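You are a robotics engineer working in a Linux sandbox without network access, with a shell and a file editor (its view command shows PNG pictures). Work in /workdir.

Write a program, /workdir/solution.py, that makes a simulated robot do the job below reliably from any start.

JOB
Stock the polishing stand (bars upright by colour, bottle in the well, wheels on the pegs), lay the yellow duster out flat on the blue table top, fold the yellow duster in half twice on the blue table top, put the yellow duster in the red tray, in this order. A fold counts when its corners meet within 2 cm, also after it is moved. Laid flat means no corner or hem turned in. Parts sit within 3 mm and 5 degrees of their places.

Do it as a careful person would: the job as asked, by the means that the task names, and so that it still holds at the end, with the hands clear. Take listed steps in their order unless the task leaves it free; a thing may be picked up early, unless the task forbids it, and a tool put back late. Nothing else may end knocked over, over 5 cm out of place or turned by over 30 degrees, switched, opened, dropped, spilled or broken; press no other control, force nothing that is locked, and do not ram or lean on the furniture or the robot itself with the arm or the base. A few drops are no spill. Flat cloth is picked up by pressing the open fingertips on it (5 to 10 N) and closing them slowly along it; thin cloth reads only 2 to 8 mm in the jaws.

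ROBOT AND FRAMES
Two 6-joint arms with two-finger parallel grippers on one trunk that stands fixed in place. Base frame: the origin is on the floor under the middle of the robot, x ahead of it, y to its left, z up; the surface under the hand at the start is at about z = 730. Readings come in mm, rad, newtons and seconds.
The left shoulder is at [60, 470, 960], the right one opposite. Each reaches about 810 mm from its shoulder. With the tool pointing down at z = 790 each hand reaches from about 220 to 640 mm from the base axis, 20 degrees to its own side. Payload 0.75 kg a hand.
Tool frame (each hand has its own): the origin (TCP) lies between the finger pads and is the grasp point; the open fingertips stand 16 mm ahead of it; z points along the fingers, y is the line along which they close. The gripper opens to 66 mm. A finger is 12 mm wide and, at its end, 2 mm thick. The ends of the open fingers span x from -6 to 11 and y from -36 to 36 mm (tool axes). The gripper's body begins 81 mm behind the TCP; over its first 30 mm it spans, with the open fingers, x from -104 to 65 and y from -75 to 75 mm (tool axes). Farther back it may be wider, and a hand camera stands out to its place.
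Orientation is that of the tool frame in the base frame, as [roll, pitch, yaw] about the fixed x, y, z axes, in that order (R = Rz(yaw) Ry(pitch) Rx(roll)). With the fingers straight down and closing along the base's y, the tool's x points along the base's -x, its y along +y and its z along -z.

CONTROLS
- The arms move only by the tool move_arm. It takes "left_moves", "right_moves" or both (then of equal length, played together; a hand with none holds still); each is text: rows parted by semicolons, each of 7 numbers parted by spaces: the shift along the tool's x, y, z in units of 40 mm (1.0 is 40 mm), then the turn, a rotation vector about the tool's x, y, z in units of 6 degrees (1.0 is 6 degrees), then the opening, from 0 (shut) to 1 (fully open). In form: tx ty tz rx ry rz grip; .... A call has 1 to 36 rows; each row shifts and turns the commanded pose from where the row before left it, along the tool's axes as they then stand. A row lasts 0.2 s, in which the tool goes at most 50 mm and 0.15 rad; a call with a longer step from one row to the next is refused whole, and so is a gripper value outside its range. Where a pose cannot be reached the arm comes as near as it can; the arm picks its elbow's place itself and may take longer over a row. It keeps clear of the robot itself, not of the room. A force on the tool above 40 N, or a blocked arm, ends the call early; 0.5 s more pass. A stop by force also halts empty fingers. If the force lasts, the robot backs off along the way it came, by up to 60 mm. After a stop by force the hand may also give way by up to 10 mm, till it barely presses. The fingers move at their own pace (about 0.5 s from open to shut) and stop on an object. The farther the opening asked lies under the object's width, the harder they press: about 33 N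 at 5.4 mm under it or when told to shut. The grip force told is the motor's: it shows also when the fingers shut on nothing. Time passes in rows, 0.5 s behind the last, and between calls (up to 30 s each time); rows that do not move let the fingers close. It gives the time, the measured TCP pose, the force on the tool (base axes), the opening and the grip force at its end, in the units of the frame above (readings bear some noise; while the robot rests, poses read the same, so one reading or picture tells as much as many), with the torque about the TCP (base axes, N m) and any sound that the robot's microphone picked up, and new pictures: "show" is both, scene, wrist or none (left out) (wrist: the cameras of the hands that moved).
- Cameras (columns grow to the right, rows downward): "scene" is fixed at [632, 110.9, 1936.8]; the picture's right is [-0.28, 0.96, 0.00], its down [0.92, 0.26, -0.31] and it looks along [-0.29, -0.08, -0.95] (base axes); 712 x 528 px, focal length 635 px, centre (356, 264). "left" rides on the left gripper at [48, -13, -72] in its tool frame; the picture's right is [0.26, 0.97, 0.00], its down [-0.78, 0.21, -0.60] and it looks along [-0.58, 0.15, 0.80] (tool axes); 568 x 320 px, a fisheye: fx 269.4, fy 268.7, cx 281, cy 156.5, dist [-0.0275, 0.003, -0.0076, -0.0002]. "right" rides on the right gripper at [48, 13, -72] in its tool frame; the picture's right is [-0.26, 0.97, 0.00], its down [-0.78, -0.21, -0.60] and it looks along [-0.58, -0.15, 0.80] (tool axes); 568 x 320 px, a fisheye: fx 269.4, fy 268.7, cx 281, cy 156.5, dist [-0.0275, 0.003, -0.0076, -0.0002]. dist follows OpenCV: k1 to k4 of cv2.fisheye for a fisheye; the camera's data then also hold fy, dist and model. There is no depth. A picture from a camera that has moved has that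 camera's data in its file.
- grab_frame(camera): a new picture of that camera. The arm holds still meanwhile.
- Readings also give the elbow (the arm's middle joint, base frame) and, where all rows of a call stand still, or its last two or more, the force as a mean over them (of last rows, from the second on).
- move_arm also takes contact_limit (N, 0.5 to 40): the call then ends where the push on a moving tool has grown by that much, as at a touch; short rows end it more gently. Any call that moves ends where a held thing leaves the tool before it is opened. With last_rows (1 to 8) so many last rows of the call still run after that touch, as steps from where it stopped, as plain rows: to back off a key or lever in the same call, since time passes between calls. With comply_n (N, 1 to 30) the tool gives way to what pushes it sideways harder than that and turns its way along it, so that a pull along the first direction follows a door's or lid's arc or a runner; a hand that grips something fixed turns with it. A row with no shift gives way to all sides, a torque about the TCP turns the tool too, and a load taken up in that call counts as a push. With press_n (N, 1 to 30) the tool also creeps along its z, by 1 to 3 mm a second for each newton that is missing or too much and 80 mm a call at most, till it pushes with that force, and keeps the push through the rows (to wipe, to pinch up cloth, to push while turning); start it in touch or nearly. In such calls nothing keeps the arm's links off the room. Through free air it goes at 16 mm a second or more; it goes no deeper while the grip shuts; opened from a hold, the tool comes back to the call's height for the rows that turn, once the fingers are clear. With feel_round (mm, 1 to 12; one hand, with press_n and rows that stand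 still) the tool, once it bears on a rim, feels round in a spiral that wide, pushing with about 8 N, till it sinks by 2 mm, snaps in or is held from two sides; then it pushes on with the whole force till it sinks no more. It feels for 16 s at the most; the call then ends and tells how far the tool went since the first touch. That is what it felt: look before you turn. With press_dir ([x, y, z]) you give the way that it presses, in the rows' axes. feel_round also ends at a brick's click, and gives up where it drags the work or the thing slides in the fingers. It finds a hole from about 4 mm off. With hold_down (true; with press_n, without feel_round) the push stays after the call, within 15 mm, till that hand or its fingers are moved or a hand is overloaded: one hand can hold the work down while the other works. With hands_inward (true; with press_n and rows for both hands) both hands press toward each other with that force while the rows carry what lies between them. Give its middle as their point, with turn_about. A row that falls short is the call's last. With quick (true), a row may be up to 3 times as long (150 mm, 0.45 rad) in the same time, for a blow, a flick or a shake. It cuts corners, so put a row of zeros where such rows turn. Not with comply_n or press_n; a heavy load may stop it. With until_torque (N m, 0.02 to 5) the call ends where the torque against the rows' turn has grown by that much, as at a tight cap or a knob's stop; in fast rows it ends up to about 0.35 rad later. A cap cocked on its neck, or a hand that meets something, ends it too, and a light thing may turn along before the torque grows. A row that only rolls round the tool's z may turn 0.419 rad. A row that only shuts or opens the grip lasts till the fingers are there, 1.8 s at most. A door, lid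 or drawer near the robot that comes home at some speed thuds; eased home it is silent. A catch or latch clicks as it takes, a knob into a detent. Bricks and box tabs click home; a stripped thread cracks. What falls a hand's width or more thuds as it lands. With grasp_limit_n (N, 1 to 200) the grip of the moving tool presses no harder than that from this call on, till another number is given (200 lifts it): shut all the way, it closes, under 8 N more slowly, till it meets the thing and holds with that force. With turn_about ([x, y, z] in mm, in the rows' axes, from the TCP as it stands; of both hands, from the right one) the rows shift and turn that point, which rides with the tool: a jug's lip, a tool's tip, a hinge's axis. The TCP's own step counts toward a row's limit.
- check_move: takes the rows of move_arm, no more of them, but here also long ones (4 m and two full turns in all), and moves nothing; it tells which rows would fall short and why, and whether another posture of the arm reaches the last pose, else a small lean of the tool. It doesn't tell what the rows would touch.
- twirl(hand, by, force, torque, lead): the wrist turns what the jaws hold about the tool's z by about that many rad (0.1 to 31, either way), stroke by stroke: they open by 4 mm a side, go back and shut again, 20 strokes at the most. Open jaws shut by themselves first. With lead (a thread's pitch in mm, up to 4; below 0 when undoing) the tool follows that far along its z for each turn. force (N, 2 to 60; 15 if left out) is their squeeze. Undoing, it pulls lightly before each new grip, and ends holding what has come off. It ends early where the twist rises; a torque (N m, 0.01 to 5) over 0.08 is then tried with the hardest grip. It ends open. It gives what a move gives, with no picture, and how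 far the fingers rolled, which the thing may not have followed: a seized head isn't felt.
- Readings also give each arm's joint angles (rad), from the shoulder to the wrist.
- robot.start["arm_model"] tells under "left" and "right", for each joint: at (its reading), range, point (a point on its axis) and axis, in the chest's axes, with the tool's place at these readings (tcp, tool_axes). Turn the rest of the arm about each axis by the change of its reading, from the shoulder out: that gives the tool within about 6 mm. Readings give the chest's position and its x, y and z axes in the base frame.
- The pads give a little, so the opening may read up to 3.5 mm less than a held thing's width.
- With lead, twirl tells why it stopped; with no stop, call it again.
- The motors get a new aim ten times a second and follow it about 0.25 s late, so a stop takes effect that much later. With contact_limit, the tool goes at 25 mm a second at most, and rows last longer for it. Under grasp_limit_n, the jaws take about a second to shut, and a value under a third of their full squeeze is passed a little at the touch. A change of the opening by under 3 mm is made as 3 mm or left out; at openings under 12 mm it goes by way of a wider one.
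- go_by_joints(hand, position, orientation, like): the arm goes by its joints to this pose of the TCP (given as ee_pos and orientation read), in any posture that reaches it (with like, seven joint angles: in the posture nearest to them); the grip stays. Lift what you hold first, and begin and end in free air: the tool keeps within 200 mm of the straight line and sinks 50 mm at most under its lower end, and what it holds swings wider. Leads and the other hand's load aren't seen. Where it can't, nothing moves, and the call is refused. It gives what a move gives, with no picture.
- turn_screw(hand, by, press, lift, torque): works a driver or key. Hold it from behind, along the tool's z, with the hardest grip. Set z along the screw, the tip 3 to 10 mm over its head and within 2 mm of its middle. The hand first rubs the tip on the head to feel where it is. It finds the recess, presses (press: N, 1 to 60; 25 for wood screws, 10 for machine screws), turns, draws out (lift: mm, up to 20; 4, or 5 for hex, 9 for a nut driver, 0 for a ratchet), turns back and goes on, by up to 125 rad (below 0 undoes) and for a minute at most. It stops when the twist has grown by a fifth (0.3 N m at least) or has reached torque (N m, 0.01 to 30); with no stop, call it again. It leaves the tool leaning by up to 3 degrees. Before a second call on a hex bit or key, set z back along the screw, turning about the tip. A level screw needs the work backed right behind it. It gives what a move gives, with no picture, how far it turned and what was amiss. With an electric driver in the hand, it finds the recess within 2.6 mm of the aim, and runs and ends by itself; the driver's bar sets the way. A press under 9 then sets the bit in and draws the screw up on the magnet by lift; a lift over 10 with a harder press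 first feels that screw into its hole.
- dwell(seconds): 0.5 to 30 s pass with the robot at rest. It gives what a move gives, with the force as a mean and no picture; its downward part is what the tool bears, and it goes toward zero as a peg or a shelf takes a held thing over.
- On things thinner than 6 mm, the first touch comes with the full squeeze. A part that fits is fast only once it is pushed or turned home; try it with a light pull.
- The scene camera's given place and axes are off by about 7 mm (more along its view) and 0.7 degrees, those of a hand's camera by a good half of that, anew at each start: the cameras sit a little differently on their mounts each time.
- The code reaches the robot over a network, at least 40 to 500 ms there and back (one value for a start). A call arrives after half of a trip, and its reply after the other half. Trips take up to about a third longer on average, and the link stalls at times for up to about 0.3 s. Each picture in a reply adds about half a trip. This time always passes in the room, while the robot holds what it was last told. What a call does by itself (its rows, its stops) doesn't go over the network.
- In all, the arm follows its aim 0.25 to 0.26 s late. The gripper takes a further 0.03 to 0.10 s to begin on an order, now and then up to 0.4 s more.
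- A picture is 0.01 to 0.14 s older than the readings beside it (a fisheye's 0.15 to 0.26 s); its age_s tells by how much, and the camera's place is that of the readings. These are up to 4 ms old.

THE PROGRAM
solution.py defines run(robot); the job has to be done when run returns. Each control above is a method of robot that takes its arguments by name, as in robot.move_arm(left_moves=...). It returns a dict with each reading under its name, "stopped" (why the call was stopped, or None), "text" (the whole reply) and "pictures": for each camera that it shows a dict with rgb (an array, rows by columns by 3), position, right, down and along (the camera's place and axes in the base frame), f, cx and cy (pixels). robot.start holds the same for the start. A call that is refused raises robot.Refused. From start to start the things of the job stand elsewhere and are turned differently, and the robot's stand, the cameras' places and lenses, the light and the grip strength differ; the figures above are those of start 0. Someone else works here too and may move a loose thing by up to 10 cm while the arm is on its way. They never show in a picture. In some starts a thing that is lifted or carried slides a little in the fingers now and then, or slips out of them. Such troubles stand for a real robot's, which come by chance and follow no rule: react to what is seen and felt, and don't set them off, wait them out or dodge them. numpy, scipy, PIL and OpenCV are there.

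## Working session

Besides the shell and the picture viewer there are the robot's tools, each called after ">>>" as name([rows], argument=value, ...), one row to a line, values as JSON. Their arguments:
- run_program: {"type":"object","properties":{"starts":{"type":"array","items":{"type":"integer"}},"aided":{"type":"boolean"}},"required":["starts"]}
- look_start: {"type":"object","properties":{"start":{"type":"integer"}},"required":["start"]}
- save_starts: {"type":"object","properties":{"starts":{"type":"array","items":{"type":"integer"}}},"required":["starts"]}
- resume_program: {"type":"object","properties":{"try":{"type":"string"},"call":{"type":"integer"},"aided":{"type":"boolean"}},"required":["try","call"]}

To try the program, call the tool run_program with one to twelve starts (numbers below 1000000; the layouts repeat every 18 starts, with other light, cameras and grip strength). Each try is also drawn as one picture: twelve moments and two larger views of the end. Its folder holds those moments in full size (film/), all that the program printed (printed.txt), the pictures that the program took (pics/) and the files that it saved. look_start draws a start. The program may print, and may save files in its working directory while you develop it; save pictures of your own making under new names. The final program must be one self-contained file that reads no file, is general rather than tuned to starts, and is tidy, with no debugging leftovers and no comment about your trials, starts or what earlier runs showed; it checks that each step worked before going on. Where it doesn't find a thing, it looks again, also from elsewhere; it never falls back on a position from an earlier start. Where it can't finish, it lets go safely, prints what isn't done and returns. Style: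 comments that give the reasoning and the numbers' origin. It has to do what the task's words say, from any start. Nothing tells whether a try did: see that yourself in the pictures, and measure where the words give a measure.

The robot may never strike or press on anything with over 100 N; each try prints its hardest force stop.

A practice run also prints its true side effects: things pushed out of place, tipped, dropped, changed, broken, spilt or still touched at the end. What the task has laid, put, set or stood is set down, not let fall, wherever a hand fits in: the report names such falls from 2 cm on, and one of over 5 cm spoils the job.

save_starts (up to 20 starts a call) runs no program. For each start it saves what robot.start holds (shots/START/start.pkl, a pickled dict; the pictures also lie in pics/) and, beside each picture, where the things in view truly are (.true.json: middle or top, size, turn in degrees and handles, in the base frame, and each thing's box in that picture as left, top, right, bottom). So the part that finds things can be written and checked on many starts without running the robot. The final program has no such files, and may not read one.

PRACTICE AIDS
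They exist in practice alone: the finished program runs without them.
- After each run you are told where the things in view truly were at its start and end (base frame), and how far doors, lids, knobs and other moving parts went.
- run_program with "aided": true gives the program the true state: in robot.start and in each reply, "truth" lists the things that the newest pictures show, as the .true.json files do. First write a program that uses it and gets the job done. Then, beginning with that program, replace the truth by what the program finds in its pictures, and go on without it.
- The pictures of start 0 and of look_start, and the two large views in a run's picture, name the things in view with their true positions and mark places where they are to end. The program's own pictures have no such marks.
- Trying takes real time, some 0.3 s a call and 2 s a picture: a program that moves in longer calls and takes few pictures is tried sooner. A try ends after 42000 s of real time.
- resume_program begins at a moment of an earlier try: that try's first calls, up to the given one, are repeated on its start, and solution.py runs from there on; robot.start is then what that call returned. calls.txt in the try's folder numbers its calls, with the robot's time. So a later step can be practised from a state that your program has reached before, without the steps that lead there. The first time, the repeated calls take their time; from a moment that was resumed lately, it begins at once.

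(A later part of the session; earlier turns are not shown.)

>>> resume_program(try="109_start54", call=252, aided=true)

```text
start 54: the program ran to its end; ended at 560 s after 19 calls; force stops 0; side effects: none; picture: runs/122_start54/film.png
truly, at the start (base frame, mm): compound bar middle [380.0, -221.0, 766.0], turned -118.0 degrees; compound bar middle [386.0, -277.0, 766.0], turned 44.0 degrees; compound bar middle [316.0, 28.0, 766.0], turned 109.0 degrees; felt wheel middle [332.0, -69.0, 739.0], turned 58.0 degrees; felt wheel middle [305.0, -216.0, 739.0], turned 76.0 degrees; felt wheel middle [303.0, -331.0, 739.0], turned 110.0 degrees; polish bottle middle [433.0, -380.0, 770.0], turned -48.0 degrees; yellow duster middle [505.0, 97.0, 750.0], its own corners [[527.0, 59.0, 731.0], [508.0, -37.0, 733.0], [458.0, 104.0, 799.0], [561.0, 197.0, 731.0]], 30% lying open; blue table top top [492.0, 80.0, 730.0], turned 90.0 degrees; red tray top [450.0, 375.0, 734.0], turned 90.0 degrees; red tray middle [450.0, 375.0, 742.0], turned -90.0 degrees
truly, at the end (base frame, mm): compound bar middle [562.0, -142.0, 774.0], turned -90.0 degrees; compound bar middle [563.0, -202.0, 774.0], turned 90.0 degrees; compound bar middle [563.0, -261.0, 774.0], turned 90.0 degrees; felt wheel middle [500.0, -230.0, 747.0], turned 13.0 degrees; felt wheel middle [500.0, -146.0, 747.0], turned 49.0 degrees; felt wheel middle [500.0, -314.0, 747.0], turned 102.0 degrees; polish bottle middle [561.0, -330.0, 778.0], turned -6.0 degrees; yellow duster middle [354.0, 137.0, 738.0], its own corners [[407.0, 57.0, 738.0], [407.0, 60.0, 736.0], [406.0, 65.0, 731.0], [411.0, 64.0, 738.0]], 24% lying open; blue table top top [492.0, 80.0, 730.0],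 turned 90.0 degrees; red tray top [450.0, 375.0, 734.0], turned 90.0 degrees; brown spares box left lid wing middle [332.0, -685.0, 731.0], turned to 0.0 degrees (shut 90.0, open 0.0); white tray middle [192.0, 682.0, 740.0], turned 0.0 degrees; brown spares box lid middle [428.0, -688.0, 731.0], turned to 0.0 degrees (shut 90.0, open 0.0); brown spares box lid flap middle [428.0, -586.0, 731.0], turned to 0.0 degrees (shut 90.0, open 0.0); brown spares box left back ear middle [322.0, -795.0, 731.0], turned to 0.0 degrees (shut 90.0, open 0.0); clothes brush middle [202.0, 870.0, 778.0], turned 14.0 degrees
truly, parts that move: brown spares box left lid wing turns from 90 (shut) to 0 (open) degrees: 0 at the start, 0 to 0 on the way, 0 at the end; brown spares box lid flap turns from 90 (shut) to 0 (open) degrees: 0 at the start, 0 to 0 on the way, 0 at the end; brown spares box lid turns from 90 (shut) to 0 (open) degrees: 0 at the start, 0 to 0 on the way, 0 at the end; brown spares box left back ear turns from 90 (shut) to 0 (open) degrees: 0 at the start, 0 to 0 on the way, 0 at the end; brown spares box back wall turns from 90 (shut) to 0 (open) degrees: -0 at the start, -0 to -0 on the way, -0 at the end
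```

```bash
cd /workdir; dev/o.sh 2
```

```text
00:13
runs/121_start54
[252 JOB f2t(w,c); c=rel(w,'f2')
[258 pinched left [ 1.7 -1.   2.2] [-0.1  2.2  8.9] 8.30
[262 ruck [[376,-43,1],[405,207,1],[408,207,1],[379,-41,1]] top 47.00
[263 held 3.60 [345.   88.8 737.2]
[265 hang [[397,90,26],[392,93,28],[391,105,29],[401,80,39]] top 185.00
[265 path 0.38 3.73
[271 = f2 [[69,-76,9],[68,-74,7],[66,-70,1],[76,-65,6]] top 36 GAP [13 13] [146. 149.] short 16 fill 0.978 -7 None
runs/122_start54
[252 JOB f2t(w,c); c=rel(w,'f2')
[258 pinched left [ 1.9 -1.9  2.2] [0.4 1.7 9.9] 3.60
[262 ruck [[377,-39,1],[402,206,1],[405,206,1],[380,-37,1]] top 51.00
[263 held 3.20 [345.3  88.7 737.3]
[265 hang [[399,85,28],[394,89,30],[392,106,31],[398,79,37]] top 188.00
[265 path 0.38 3.73
[271 = f2 [[73,-71,8],[73,-68,6],[71,-64,1],[76,-64,8]] top 43 GAP [11  8] [146. 144.] short 12 fill 0.980 -8 None
```

```bash
cd /workdir
cat >> dev/folds.py <<'E'
def survey(w, cloth, tag='', high=110):
    middle, ahead, size = cloth.frame(); a = w.left; ns = []
    for k, (x, y) in enumerate(((45, 15), (45, -20), (45, -55))):
        pose = tips_at(at(middle + x * ahead + y * left_of(ahead), high), angle_of(ahead), -0 * DEG)
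        w.fly(a, pose, opening=66) if not k else w.go(a, pose)
        ns.append(w.look(a).number)
    note('SURVEY', tag, ns)
def pat(w, cloth, xs=(-32, 32), inside=20, span=50, z=12, floor=0):
    middle, ahead, size = cloth.frame(); a = w.left; out = left_of(ahead)
    for k, x in enumerate(xs):
        spot = middle + x * ahead + (HALF - size[1] / 2 - inside) * out
        path = [tips_at(at(spot - s * out, h + floor), angle_of(ahead) - np.pi / 2) for s, h in ((22, 55), (9, 36), (2, 22), (0, z), (0, 55))]
        w.fly(a, path[0], opening=span) if not k else None
        w.go(a, *path, speed=12)
E
echo "f2t(w,c,mid=False); c=rel(w,'f2'); survey(w,c); pat(w,c); survey(w,c); c=rel(w,'pat'); t6(w,c,inset=73,deep=19); c=rel(w,'tray'); survey(w,c)" > dev/queue.txt; ./b.sh main_k5
```

```text
(no output)
```

>>> resume_program(try="109_start54", call=252, aided=true)

```text
start 54: the program ran to its end; ended at 628 s after 55 calls; force stops 0; side effects: none; picture: runs/123_start54/film.png
truly, at the start (base frame, mm): compound bar middle [380.0, -221.0, 766.0], turned -118.0 degrees; compound bar middle [386.0, -277.0, 766.0], turned 44.0 degrees; compound bar middle [316.0, 28.0, 766.0], turned 109.0 degrees; felt wheel middle [332.0, -69.0, 739.0], turned 58.0 degrees; felt wheel middle [305.0, -216.0, 739.0], turned 76.0 degrees; felt wheel middle [303.0, -331.0, 739.0], turned 110.0 degrees; polish bottle middle [433.0, -380.0, 770.0], turned -48.0 degrees; yellow duster middle [505.0, 97.0, 750.0], its own corners [[527.0, 59.0, 731.0], [508.0, -37.0, 733.0], [458.0, 104.0, 799.0], [561.0, 197.0, 731.0]], 30% lying open; blue table top top [492.0, 80.0, 730.0], turned 90.0 degrees; red tray top [450.0, 375.0, 734.0], turned 90.0 degrees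; red tray middle [450.0, 375.0, 742.0], turned -90.0 degrees
truly, at the end (base frame, mm): compound bar middle [562.0, -142.0, 774.0], turned -90.0 degrees; compound bar middle [563.0, -202.0, 774.0], turned 90.0 degrees; compound bar middle [563.0, -261.0, 774.0], turned 90.0 degrees; felt wheel middle [500.0, -230.0, 747.0], turned 13.0 degrees; felt wheel middle [500.0, -146.0, 747.0], turned 49.0 degrees; felt wheel middle [500.0, -314.0, 747.0], turned 102.0 degrees; polish bottle middle [561.0, -330.0, 778.0], turned -6.0 degrees; yellow duster middle [449.0, 387.0, 738.0], its own corners [[519.0, 311.0, 737.0], [508.0, 311.0, 736.0], [514.0, 316.0, 735.0], [519.0, 320.0, 740.0]], 27% lying open; blue table top top [492.0, 80.0, 730.0], turned 90.0 degrees; red tray top [450.0, 375.0, 734.0], turned 90.0 degrees; red tray middle [450.0, 375.0, 742.0], turned -90.0 degrees; brown spares box left lid wing middle [332.0, -685.0, 731.0], turned to 0.0 degrees (shut 90.0, open 0.0); brown spares box lid middle [428.0, -688.0, 731.0], turned to 0.0 degrees (shut 90.0, open 0.0); brown spares box lid flap middle [428.0, -586.0, 731.0], turned to 0.0 degrees (shut 90.0, open 0.0); brown spares box left back ear middle [322.0, -795.0, 731.0], turned to 0.0 degrees (shut 90.0, open 0.0); brown spares box back wall middle [428.0, -795.0, 731.0], turned to -0.0 degrees (shut 90.0, open 0.0)
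truly, parts that move: brown spares box left lid wing turns from 90 (shut) to 0 (open) degrees: 0 at the start, 0 to 0 on the way, 0 at the end; brown spares box lid flap turns from 90 (shut) to 0 (open) degrees: 0 at the start, 0 to 0 on the way, 0 at the end; brown spares box lid turns from 90 (shut) to 0 (open) degrees: 0 at the start, 0 to 0 on the way, 0 at the end; brown spares box left back ear turns from 90 (shut) to 0 (open) degrees: 0 at the start, 0 to 0 on the way, 0 at the end; brown spares box back wall turns from 90 (shut) to 0 (open) degrees: -0 at the start, -0 to -0 on the way, -0 at the end; brown spares box right lid wing turns from 90 (shut) to 0 (open) degrees: 0 at the start, 0 to 0 on the way, 0 at the end
```

```bash
cd /workdir; dev/o.sh 1; cat > dev/hs.sh <<'E'
#!/bin/sh
cd /workdir/dev; d=$(ls -d ../runs/* | tail -1); python3 hm.py $(grep SURVEY $d/out.txt | sed -E "s/.*\[([0-9, ]+)\]$/$(basename $d):\1/; s/ //g")
E
sed -i 's/show(ims,2,0.9)/show(ims,1,0.8)/' dev/hm.py; chmod +x dev/hs.sh; dev/hs.sh
```

```text
00:16
runs/123_start54
[252 JOB f2t(w,c,mid=False); c=rel(w,'f2'); survey(w,c); pat(w,c); survey(w,c); c=rel(w,'pat'); t6(w,c,inset=73,deep=19); c=rel(w,'tray'); survey(w,c)
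[258 pinched left [-0.2  0.5  2.2] [-2.3  5.  10.1] 3.20
[262 held 3.60 [346.5  88.8 737.6]
[264 hang [[383,70,22],[377,85,25],[388,87,29],[387,68,29]] top 184.00
[264 path 0.38 3.73
[270 = f2 [[71,-77,2],[60,-77,1],[65,-70,1],[75,-71,3]] top 18 GAP [16 16] [147. 150.] short 5 fill 0.998 -7 None
[276 SURVEY  [272,274,276]
[285 SURVEY  [281,283,285]
[287 = pat [[71,-77,2],[60,-76,1],[65,-70,1],[75,-71,3]] top 18 GAP [16 16] [147. 150.] short 5 fill 0.998 -7 None
[287 scoop 0.57 -0.66
[290 at [-0.7  0.  -0.3] [-4.6  2.2  3.2]
[292 at [-0.2  1.2 -1.4] [-4.7  2.8  4.5]
[294 held 5.00
[296 over [[524,279,7],[513,279,6],[519,284,5],[524,288,10]] top 85.00
[301 = tray [[79,-76,7],[68,-77,6],[74,-72,5],[79,-67,10]] top 20 GAP [15 14] [151. 151.] short 6 fill 0.995 -3 None
[307 SURVEY  [303,305,307]
123_start54:272,274,276 [0.0, 0.3, 0.62]
123_start54:281,283,285 [0.0, 0.46, 0.64]
123_start54:303,305,307 [0.0, 0.49, 0.6]
```

View /workdir/v/a.png

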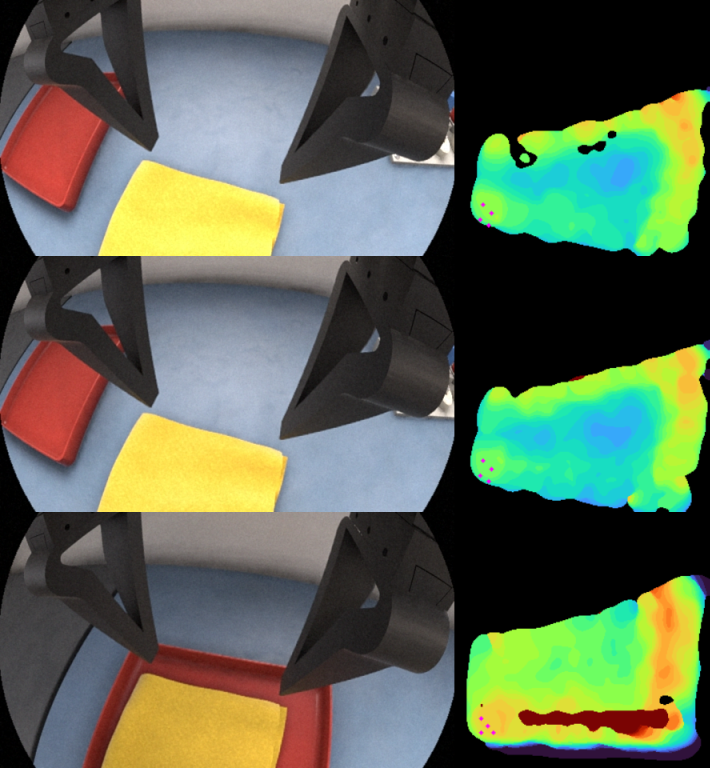

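```bash
cd /workdir
cd sim; for j in j1 j2 j3 j4; do echo "== $j"; cat $j.py | cut -c1-260; done; python3 an.py j1; cat an.py
```

```text
== j1
def job(r,w,c,P):
    a=dict(inset=pick(8,20,28,44),lean0=20,span=pick(46,46,56),off=U(-3,3)); b=dict(tip=U(0,55),side=pick(1,-1),pitch=U(0,50),sweep=U(20,80),back=U(-10,30)); P.update(a,**b)
    f2d(w,c,lays=[b],**a)
== j2
def job(r,w,c,P):
    r.all_layers=False
    a=dict(inset=pick(14,22,30,38,46),lean0=20,span=pick(46,56,64),off=U(-3,3)); b=dict(tip=U(0,50),side=pick(1,-1),pitch=U(0,50),sweep=40,back=0); P.update(a,**b)
    f2d(w,c,lays=[b],**a)
== j3
def job(r,w,c,P):
    a=dict(pitch=pick(0,25,45),speed=pick(14,25,40,70),sweep=U(30,130),drop=pick(.7,.8,.9),pre=pick(0,0,100)); b=dict(kind=pick(1,2),ang=P['yld']); P.update(a,**b)
    r.flat(noise=4,turn=P['turn'],seed=P['k'])
    for k in (1,3): r.crease(k,b['kind'],b['ang'])
    r.s.row({},0.4); P['z0']=round(r.s.corners()[1,2])
    f1c(w,w.duster(),**a)
def gaps(r):
    C=r.s.corners(); D=C[:,None]-C; D=D[norm(D)<150]; return round(norm(D).max(),1),round(norm(D[...,:2]).max(),1)
== j4
def job(r,w,c,P):
    a=dict(pitch=pick(0,25,45),speed=pick(14,25,40,70),sweep=U(30,130),drop=pick(.7,.8,.9),pre=pick(0,0,100)); b=dict(kind=pick(1,2),ang=pick(50,70,90),old=pick(0,0,1)); P.update(a,**b)
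    r.flat(noise=4,turn=P['turn'],seed=P['k'])
    for k in (1,3): r.crease(k,b['kind'],b['ang'])
    r.s.row({},0.4); P['z0']=round(r.s.corners()[1,2])
    w.fold_across(w.duster()) if P["old"] else f1c(w,w.duster(),**a)
def gaps(r):
    C=r.s.corners(); D=C[:,None]-C; D=D[norm(D)<150]; return round(norm(D).max(),1),round(norm(D[...,:2]).max(),1)
199 median 18.1 ok 0.6 lost 0
c       22..23: 20 51% | 23..26: 19 56% | 26..31: 17 73% | 31..32: 17 68%
yld     46..51: 18 59% | 51..54: 18 60% | 54..57: 18 56% | 57..60: 17 60%
mut     0.43..0.5: 20 49% | 0.5..0.62: 18 56% | 0.62..0.72: 18 65% | 0.72..0.78: 17 62%
muc     0.43..0.5: 20 49% | 0.5..0.62: 18 56% | 0.62..0.72: 18 65% | 0.72..0.78: 17 62%
kd      0.03: 20 48% | 0.08: 16 75% | 0.25: 19 58%
turn    0: 20 51% | 1: 17 68%
inset   8: 33 36% | 20: 21 45% | 28: 17 69% | 44: 15 86%
span    46: 19 54% | 56: 18 69%
off     -3..-1.75: 20 52% | -1.75..-0.2: 17 70% | -0.2..1.35: 18 54% | 1.35..2.9: 18 62%
tip     0.8..12.5: 17 60% | 12.5..26.1: 17 72% | 26.1..39.5: 19 60% | 39.5..54.7: 23 46%
side    -1: 17 65% | 1: 19 54%
pitch   0..11.9: 17 60% | 11.9..26: 18 66% | 26..38.5: 19 54% | 38.5..49.8: 18 60%
sweep   20.1..35.8: 18 62% | 35.8..51.1: 20 52% | 51.1..65: 17 60% | 65..79: 17 64%
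back    -9.8..-0.4: 18 55% | -0.4..7.8: 20 51% | 7.8..20.1: 17 60% | 20.1..29.8: 18 68%
import json,sys,numpy as np
R=[json.loads(l) for l in open('/workdir/sim/'+sys.argv[1]+'.log')]
if len(sys.argv)>2: R=[r for r in R if eval(sys.argv[2],{},r)]
key=sys.argv[3] if len(sys.argv)>3 else 'g3'
print(len(R),'median',np.median([r[key] for r in R]),'ok',np.mean([r[key]<20 for r in R]).round(2),'lost',sum(r[key]==99 for r in R))
for k in R[-1]:
    if k in ('g3','g2','line','top','k'): continue
    Q=[r for r in R if k in r]; v=np.array([r[k] for r in Q]); g=np.array([r[key] for r in Q]); u=np.unique(v)
    if len(u)==1: continue
    groups=[(str(x),v==x) for x in u] if len(u)<6 else [('%.3g..%.3g'%(a,b),(v>=a)&(v<=b)) for a,b in zip(np.percentile(v,[0,25,50,75]),np.percentile(v,[25,50,75,100]))]
    print(k.ljust(7),' | '.join('%s: %.0f %d%%'%(n,np.median(g[m]),100*np.mean(g[m]<20)) for n,m in groups))
```

```bash
cd /workdir/sim; python3 an.py j4; python3 an.py j3 | head -1; cat ../dev/t51.py ../dev/dry.py; sed -n 1,219p ../src/20_vision.py
```

```text
58 median 16.700000000000003 ok 0.66 lost 0
c       22..23: 15 82% | 23..24: 15 76% | 24..31: 18 56% | 31..32: 23 37%
yld     46..50.2: 15 53% | 50.2..54: 15 87% | 54..57: 16 71% | 57..60: 18 59%
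mut     0.43..0.508: 17 60% | 0.508..0.65: 18 54% | 0.65..0.742: 16 70% | 0.742..0.78: 15 86%
muc     0.43..0.508: 17 60% | 0.508..0.65: 18 54% | 0.65..0.742: 16 70% | 0.742..0.78: 15 86%
kd      0.03: 17 63% | 0.08: 18 52% | 0.25: 15 80%
turn    0: 16 72% | 1: 18 60%
pitch   0: 15 70% | 25: 18 52% | 45: 17 77%
speed   14: 22 43% | 25: 16 80% | 40: 15 73% | 70: 15 69%
sweep   30.5..60.2: 15 86% | 60.2..81.7: 16 71% | 81.7..101: 23 42% | 101..129: 17 60%
drop    0.7: 17 70% | 0.8: 15 70% | 0.9: 17 57%
pre     0: 17 65% | 100: 16 66%
kind    1: 15 100% | 2: 22 37%
ang     50: 15 88% | 70: 17 73% | 90: 22 38%
old     0: 18 63% | 1: 15 70%
z0      10..13.2: 15 100% | 13.2..17.5: 15 100% | 17.5..24: 20 50% | 24..30: 25 23%
88 median 17.3 ok 0.69 lost 0
from dry import *
import dry
def cloth_truth(*a): pass
lib.cloth_truth=cloth_truth
src=open('/workdir/dev/debug.py').read(); exec(src[src.index('def spy_corner'):])
for run in range(36,48):
    cks=sorted(glob.glob('/workdir/runs/101_start%d/ck*.pkl'%run))
    w=restore(cks[1]); print('==',run,run%18,w.table.p[:2],np.round(w.lane),w.bed)
    w.look=lambda *a: types.SimpleNamespace(number=0)
    c=cloth_in(load('/workdir/runs/101_start41/v223.pkl')); c.outline+=w.bed-c.middle; c.middle=w.bed
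    try:
        w.fold_across(c); end=(tips(w.left)+tips(w.right))[:2]/2; print('  end',end); w.park()
        ahead=rot_z(SKEW)[:2,0]; mid=end+(73-20)*ahead
        c=cloth_in(load('/workdir/runs/101_start41/v239.pkl')); m,a,sz=c.frame(); c.outline=(c.outline-m)@rot_z(SKEW-angle_of(a))[:2,:2].T+mid
        for side in (1,-1): spy_corner(w,mid+73*ahead+side*146*left_of(ahead),angle_of(-ahead-side*left_of(ahead)),' LR'[side])
        w.park(); w.duster=lambda h=0:c
        w.log=[]; w.fold_along(c)
        cols=w.obstacles(); P=[p for l in w.log[4:] for p in l.get(w.left,[])]
        print('  room',min(w.left.room(p) for p in P),'gap',min(cols.clearance(p(hand_points(8))) for p in P),'low',min(p(HAND_BODY)[:,2].min() for p in P)-730)
        w.park(); mid=mid+73*left_of(ahead)
        c.outline=(c.outline-c.frame()[0])@np.c_[ahead,left_of(ahead)]*(1,.5)@np.array([ahead,left_of(ahead)])+mid
        spy_corner(w,mid+73*ahead+73*left_of(ahead),angle_of(-ahead-left_of(ahead)),'L'); w.park()
        w.log=[]; w.into_tray(c)
        P=[p for l in w.log[3:] for p in l.get(w.left,[])]
        print('  room',min(w.left.room(p) for p in P),'gap',min(cols.clearance(p(hand_points(8))) for p in P))
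        spy_corner(w,w.tray.p[:2]+73,-135*DEG,'L')
    except Lost: print('LOST',traceback.format_exc()[-400:])
"""dry run helpers: restore a checkpoint with a fake robot that follows paths exactly"""
from off import *
import types
def restore(path):
    w=Folder.__new__(Folder); w.left=Arm.__new__(Arm); w.right=Arm.__new__(Arm); w.arms=(w.left,w.right); w.sightings=[]
    class U(pickle.Unpickler):
        def persistent_load(s,i): return Pose(i[1],i[2]) if i[0]=='Pose' else getattr(w,i[1]) if i[0]=='Arm' else Part(i[1],Pose(i[2],i[3])) if i[0]=='Part' else None
    d=U(open(path,'rb')).load(); w.__dict__.update(d['w'])
    for k,v in d['arms'].items(): getattr(w,k).__dict__.update(v)
    w.truth=d['truth']; w.log=[]
    def play(paths,openings=None,pressing=False,**o):
        for arm,path in paths.items():
            qs=np.array([arm.q]+[arm.solve(p) for p in path]); jump=np.abs(np.diff(qs,axis=0)).max()
            if jump>0.5: print('   JUMP',arm.name,jump.round(2))
            arm.read_q=arm.solve(path[-1])-arm.offset
            if openings and arm in openings: arm.width=arm.opening=max(2.5,np.atleast_1d(openings[arm])[-1])
        w.log.append(paths)
    def still(openings,rows=1,**o):
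        for arm,v in openings.items(): arm.width=arm.opening=max(2.5,np.atleast_1d(v)[-1])
    w.play=play; w.hold_still=still; w.press=lambda arm,f,way: play({arm:[arm.pose.raised(-9)]})
    return w
def note(*a):
    if a[0] not in ('pressed','pinched') or (a[0]=='pressed' and VERB): print('  ',*[('%.2f'%x if isinstance(x,float) else x) for x in a])
VERB=False
lib.note=note
import traceback; lib.traceback=traceback
# ---------------------------------------------------------------- cameras and edge fitting

class Lens:
    """Maps between a camera's own frame and its pixels (pinhole, or OpenCV's fisheye)."""

    def __init__(self, picture):
        self.focal = np.array([picture["f"], picture.get("fy", picture["f"])])
        self.centre = np.array([picture["cx"], picture["cy"]], float)
        self.dist = picture.get("dist")

    def stretch(self, angle):
        return np.polyval([*self.dist[::-1], 1.0], angle * angle)

    def pixels(self, X):
        if self.dist is None:
            return X[..., :2] / X[..., 2:] * self.focal + self.centre
        radius = np.hypot(X[..., 0], X[..., 1]) + 1e-9
        angle = np.minimum(np.arctan2(radius, X[..., 2]), 1.4)      # the model turns back beyond 80 degrees
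        return X[..., :2] * (angle * self.stretch(angle) / radius)[..., None] * self.focal + self.centre

    def rays(self, pixels):
        m = (np.asarray(pixels, float) - self.centre) / self.focal
        if self.dist is None:
            return unit(np.concatenate([m, np.ones_like(m[..., :1])], -1))
        radius = norm(m) + 1e-9
        angle = radius
        for _ in range(6):
            angle = radius / self.stretch(angle)
        return np.concatenate([m * (np.sin(angle) / radius)[..., None], np.cos(angle)[..., None]], -1)


def given_pose(picture):
    axes = np.array([picture["right"], picture["down"], picture["along"]], float).T
    return Pose(picture["position"], Rotation.from_matrix(axes).as_matrix())


class View:
    """A picture with its camera's pose; `clear` marks the pixels that nothing of the robot covers."""

    def __init__(self, picture, pose):
        self.picture, self.rgb = picture, np.asarray(picture["rgb"], np.float32)
        self.lens, self.pose = Lens(picture), pose
        self.clear = np.ones(self.rgb.shape[:2], bool)
        self.blur, self.blurred = None, None
        smooth = cv2.GaussianBlur(self.rgb, (0, 0), 0.7)
        logs = np.log(smooth + 4)
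        self.light = smooth.mean(2)
        self.chroma = np.dstack([logs[..., 0] - logs[..., 1], logs[..., 2] - logs[..., 1]])

    def project(self, points, pose=None):
        pose = pose or self.pose
        return self.lens.pixels((np.asarray(points, float) - pose.p) @ pose.R)

    def lift(self, pixels, height):
        """The points `height` over the table that show at these pixels."""
        rays = self.lens.rays(pixels) @ self.pose.R.T
        return self.pose.p + rays * (TABLE_Z + height - self.pose.p[2]) / np.minimum(rays[..., 2:], -1e-3)

    def spots(self, height=0.0):
        """The same for every pixel of the picture."""
        return self.lift(np.indices(self.clear.shape)[::-1].transpose(1, 2, 0), height)

    def colours(self, pixels, blur=0.6):
        if blur != self.blur:
            self.blur, self.blurred = blur, cv2.GaussianBlur(self.rgb, (0, 0), blur)
        where = [pixels[..., 1], pixels[..., 0]]
        return np.stack([map_coordinates(self.blurred[..., k], where, order=1, mode="nearest") for k in range(3)], -1)

    def shows(self, pixels, border=3):
        rows, columns = self.clear.shape
        x, y = np.rint(pixels[..., 0]).astype(int), np.rint(pixels[..., 1]).astype(int)
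        inside = (x >= border) & (x < columns - border) & (y >= border) & (y < rows - border)
        return inside & self.clear[y.clip(0, rows - 1), x.clip(0, columns - 1)]

    def silhouette(self, points):
        """Mask of the convex body that the points span."""
        mask = np.zeros(self.clear.shape, np.uint8)
        pixels = np.clip(self.project(points), -2000, 2000)
        cv2.fillConvexPoly(mask, cv2.convexHull(np.rint(pixels * 8).astype(np.int32)), 1, shift=3)
        return mask > 0

    def cover(self, points, margin=2):
        self.clear = self.clear & ~grown(self.silhouette(points), margin)

    def table_chroma(self, region):
        """The blue top is the commonest bluish thing in a region of the table: take that colour."""
        chroma = self.chroma[region & self.clear]
        bluish = chroma[:, 1] - chroma[:, 0]
        low, high = np.percentile(bluish, (60, 92))
        return np.median(chroma[(bluish >= low) & (bluish <= high)], 0)

    def painted(self, colour):
        """Mask of one colour. Its limits lie between the clusters of log(R/G) and log(B/G), taken
        against the blue top's own, which cancels the light's and the camera's cast."""
        u, v = (self.chroma - self.reference).transpose(2, 0, 1)
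        if colour == "blue":
            mask = (v - u > 0.24) & (u < -0.1)
        elif colour == "green":
            mask = (u < -0.15) & (v < -0.3)
        elif colour == "brown":
            mask = (u > 0.42) & (u < 0.8) & (v < -0.55 * u) & (v > -1.25 * u)
        elif colour == "red":
            mask = (u > 0.65) & (v > -0.55 * u)
        elif colour == "yellow":
            mask = (v < -0.55) & (u > 0.1) & (v < -1.5 * u)
        else:
            mask = (np.hypot(u - 0.19, v + 0.22) < 0.16)        # grey or white
        return mask & (self.light > 22) & self.clear


def grown(mask, pixels):
    """A mask widened by so many pixels, or narrowed if the number is negative."""
    disc = cv2.getStructuringElement(cv2.MORPH_ELLIPSE, (2 * abs(pixels) + 1,) * 2)
    return (cv2.dilate if pixels > 0 else cv2.erode)(mask.astype(np.uint8), disc) > 0


def blobs(mask, least):
    """Connected pieces of a mask with at least so many pixels, largest first."""
    count, labels, stats, _ = cv2.connectedComponentsWithStats(mask.astype(np.uint8))
    order = sorted(range(1, count), key=lambda k: -stats[k, cv2.CC_STAT_AREA])
    return [labels == k for k in order if stats[k, cv2.CC_STAT_AREA] >= least]


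def mask_pixels(mask):
    return np.argwhere(mask)[:, ::-1].astype(float)


# An edge model is an array with one row per sample: point, direction across the edge, direction
# along it, and the mix of R, G, B that rises across it (all zero: any change of colour will do).
RED, GREEN, BLUE = (1, 0, 0), (0, 1, 0), (0, 0, 1)
BLUISH, LIGHT, ANY = (-1.5, 0, 1.5), (0.4, 0.4, 0.4), (0, 0, 0)


def edge_line(a, b, across, mix, step=4.0):
    a, b = np.array(a, float), np.array(b, float)
    count = max(2, int(norm(b - a) / step))
    parts = (np.arange(count) + 1.0) / (count + 1)
    return np.c_[a + parts[:, None] * (b - a), np.tile([*across, *unit(b - a), *mix], (count, 1))]


def edge_box(x0, x1, y0, y1, z, mix, inward, step=4.0):
    """A level rectangle whose colour rises inward (1) or outward (-1)."""
    corners = np.array([(x0, y0, z), (x1, y0, z), (x1, y1, z), (x0, y1, z)], float)
    return np.vstack([edge_line(a, b, inward * np.cross(UP, unit(b - a)), mix, step)
                      for a, b in zip(corners, np.roll(corners, -1, 0))])


def ring(radius, z, count=32):
    angles = np.arange(count) * 2 * np.pi / count
    return np.c_[radius * np.cos(angles), radius * np.sin(angles), np.full(count, float(z))]


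def edge_ring(centre, radius, mix, inward, count=32):
    out = ring(1.0, 0.0, count)
    return np.c_[centre + radius * out, -inward * out, np.cross(UP, out), np.tile(mix, (count, 1))]


def edge_pixels(view, seen_from, edges):
    """Pixels and unit normals of the edges for a camera at `seen_from` in the edges' own frame."""
    pixels = view.project(edges[:, :3], seen_from)
    along = unit(view.project(edges[:, :3] + 0.1 * edges[:, 6:9], seen_from) - pixels)
    normals = np.c_[-along[:, 1], along[:, 0]]
    across = view.project(edges[:, :3] + 0.1 * edges[:, 3:6], seen_from) - pixels
    return pixels, normals * np.where(np.sum(normals * across, 1) < 0, -1, 1)[:, None]


class Matches:
    """For each edge sample, the nearest strong edge of the right kind within `reach` pixels."""

    def __init__(self, view, seen_from, edges, reach):
        pixels, normals = edge_pixels(view, seen_from, edges)
        shown = view.shows(pixels)
        edges, pixels, normals = edges[shown], pixels[shown], normals[shown]
        offsets = np.arange(-reach - 1, reach + 1.1, 0.5)
        colours = view.colours(pixels[:, None] + offsets[:, None] * normals[:, None], max(0.6, reach / 6))
        change, offsets = colours[:, 2:] - colours[:, :-2], offsets[1:-1]
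        mixes = edges[:, None, 9:12]
        rise = np.where(mixes.any(-1), np.sum(change * mixes, -1), norm(change) / 1.5)
        peaks = (rise[:, 1:-1] >= rise[:, :-2]) & (rise[:, 1:-1] >= rise[:, 2:])
        best = np.argmax(peaks * rise[:, 1:-1] * np.exp(-0.5 * (offsets[1:-1] / reach) ** 2), 1) + 1
        before, top, after = (rise[np.arange(len(rise)), best + k] for k in (-1, 0, 1))
        found = (top >= before) & (top >= after) & (top > 6 / max(1.0, reach / 5))   # 6 levels a pixel beat the grain
        shift = offsets[best] + 0.25 * (before - after) / np.minimum(before - 2 * top + after, -1e-6)
        self.view, self.sought = view, len(edges)
        self.points, self.normals = edges[found, :3], normals[found]
        self.pixels = (pixels + shift[:, None] * normals)[found]

    def misses(self, seen_from):
        return np.sum((self.view.project(self.points, seen_from) - self.pixels) * self.normals, 1)

    def hits(self, seen_from, within=0.9):
        return int(np.sum(np.abs(self.misses(seen_from)) < within))


def softened(misses, scale):
    """Residuals whose squares follow Cauchy's loss, so that wrong matches count little."""
    return scale * np.sign(misses) * np.sqrt(np.log1p((misses / scale) ** 2))


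def fit_edges(view, edges, seen_from, spread, reaches=(8, 5, 3, 2)):
    """Fit numbers x, each about as large as `spread` says, until the edges lie on the picture's.

    seen_from(x) is the camera's pose in the edges' frame; `edges` may be a function of that pose.
    Returns x, the count of samples that agree and the count that were in view.
    """
    spread = np.asarray(spread, float)
    x, matches = np.zeros(len(spread)), None
    for reach in reaches:
        matches = Matches(view, seen_from(x), edges(seen_from(x)) if callable(edges) else edges, reach)
        x = least_squares(lambda v: np.r_[softened(matches.misses(seen_from(v)), reach / 4), v / spread],
                          x, x_scale=spread, max_nfev=10).x
    return x, matches.hits(seen_from(x)), matches.sought


def edge_score(view, seen_from, edges, blur=2.0):
    """How well signed edges agree with the picture: a broad measure for coarse searches."""
    pixels, normals = edge_pixels(view, seen_from, edges)
    change = view.colours(pixels + 1.5 * blur * normals, blur) - view.colours(pixels - 1.5 * blur * normals, blur)
    return float(np.sum(np.tanh(np.sum(change * edges[:, 9:12], 1) / 40) * view.shows(pixels)))
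```

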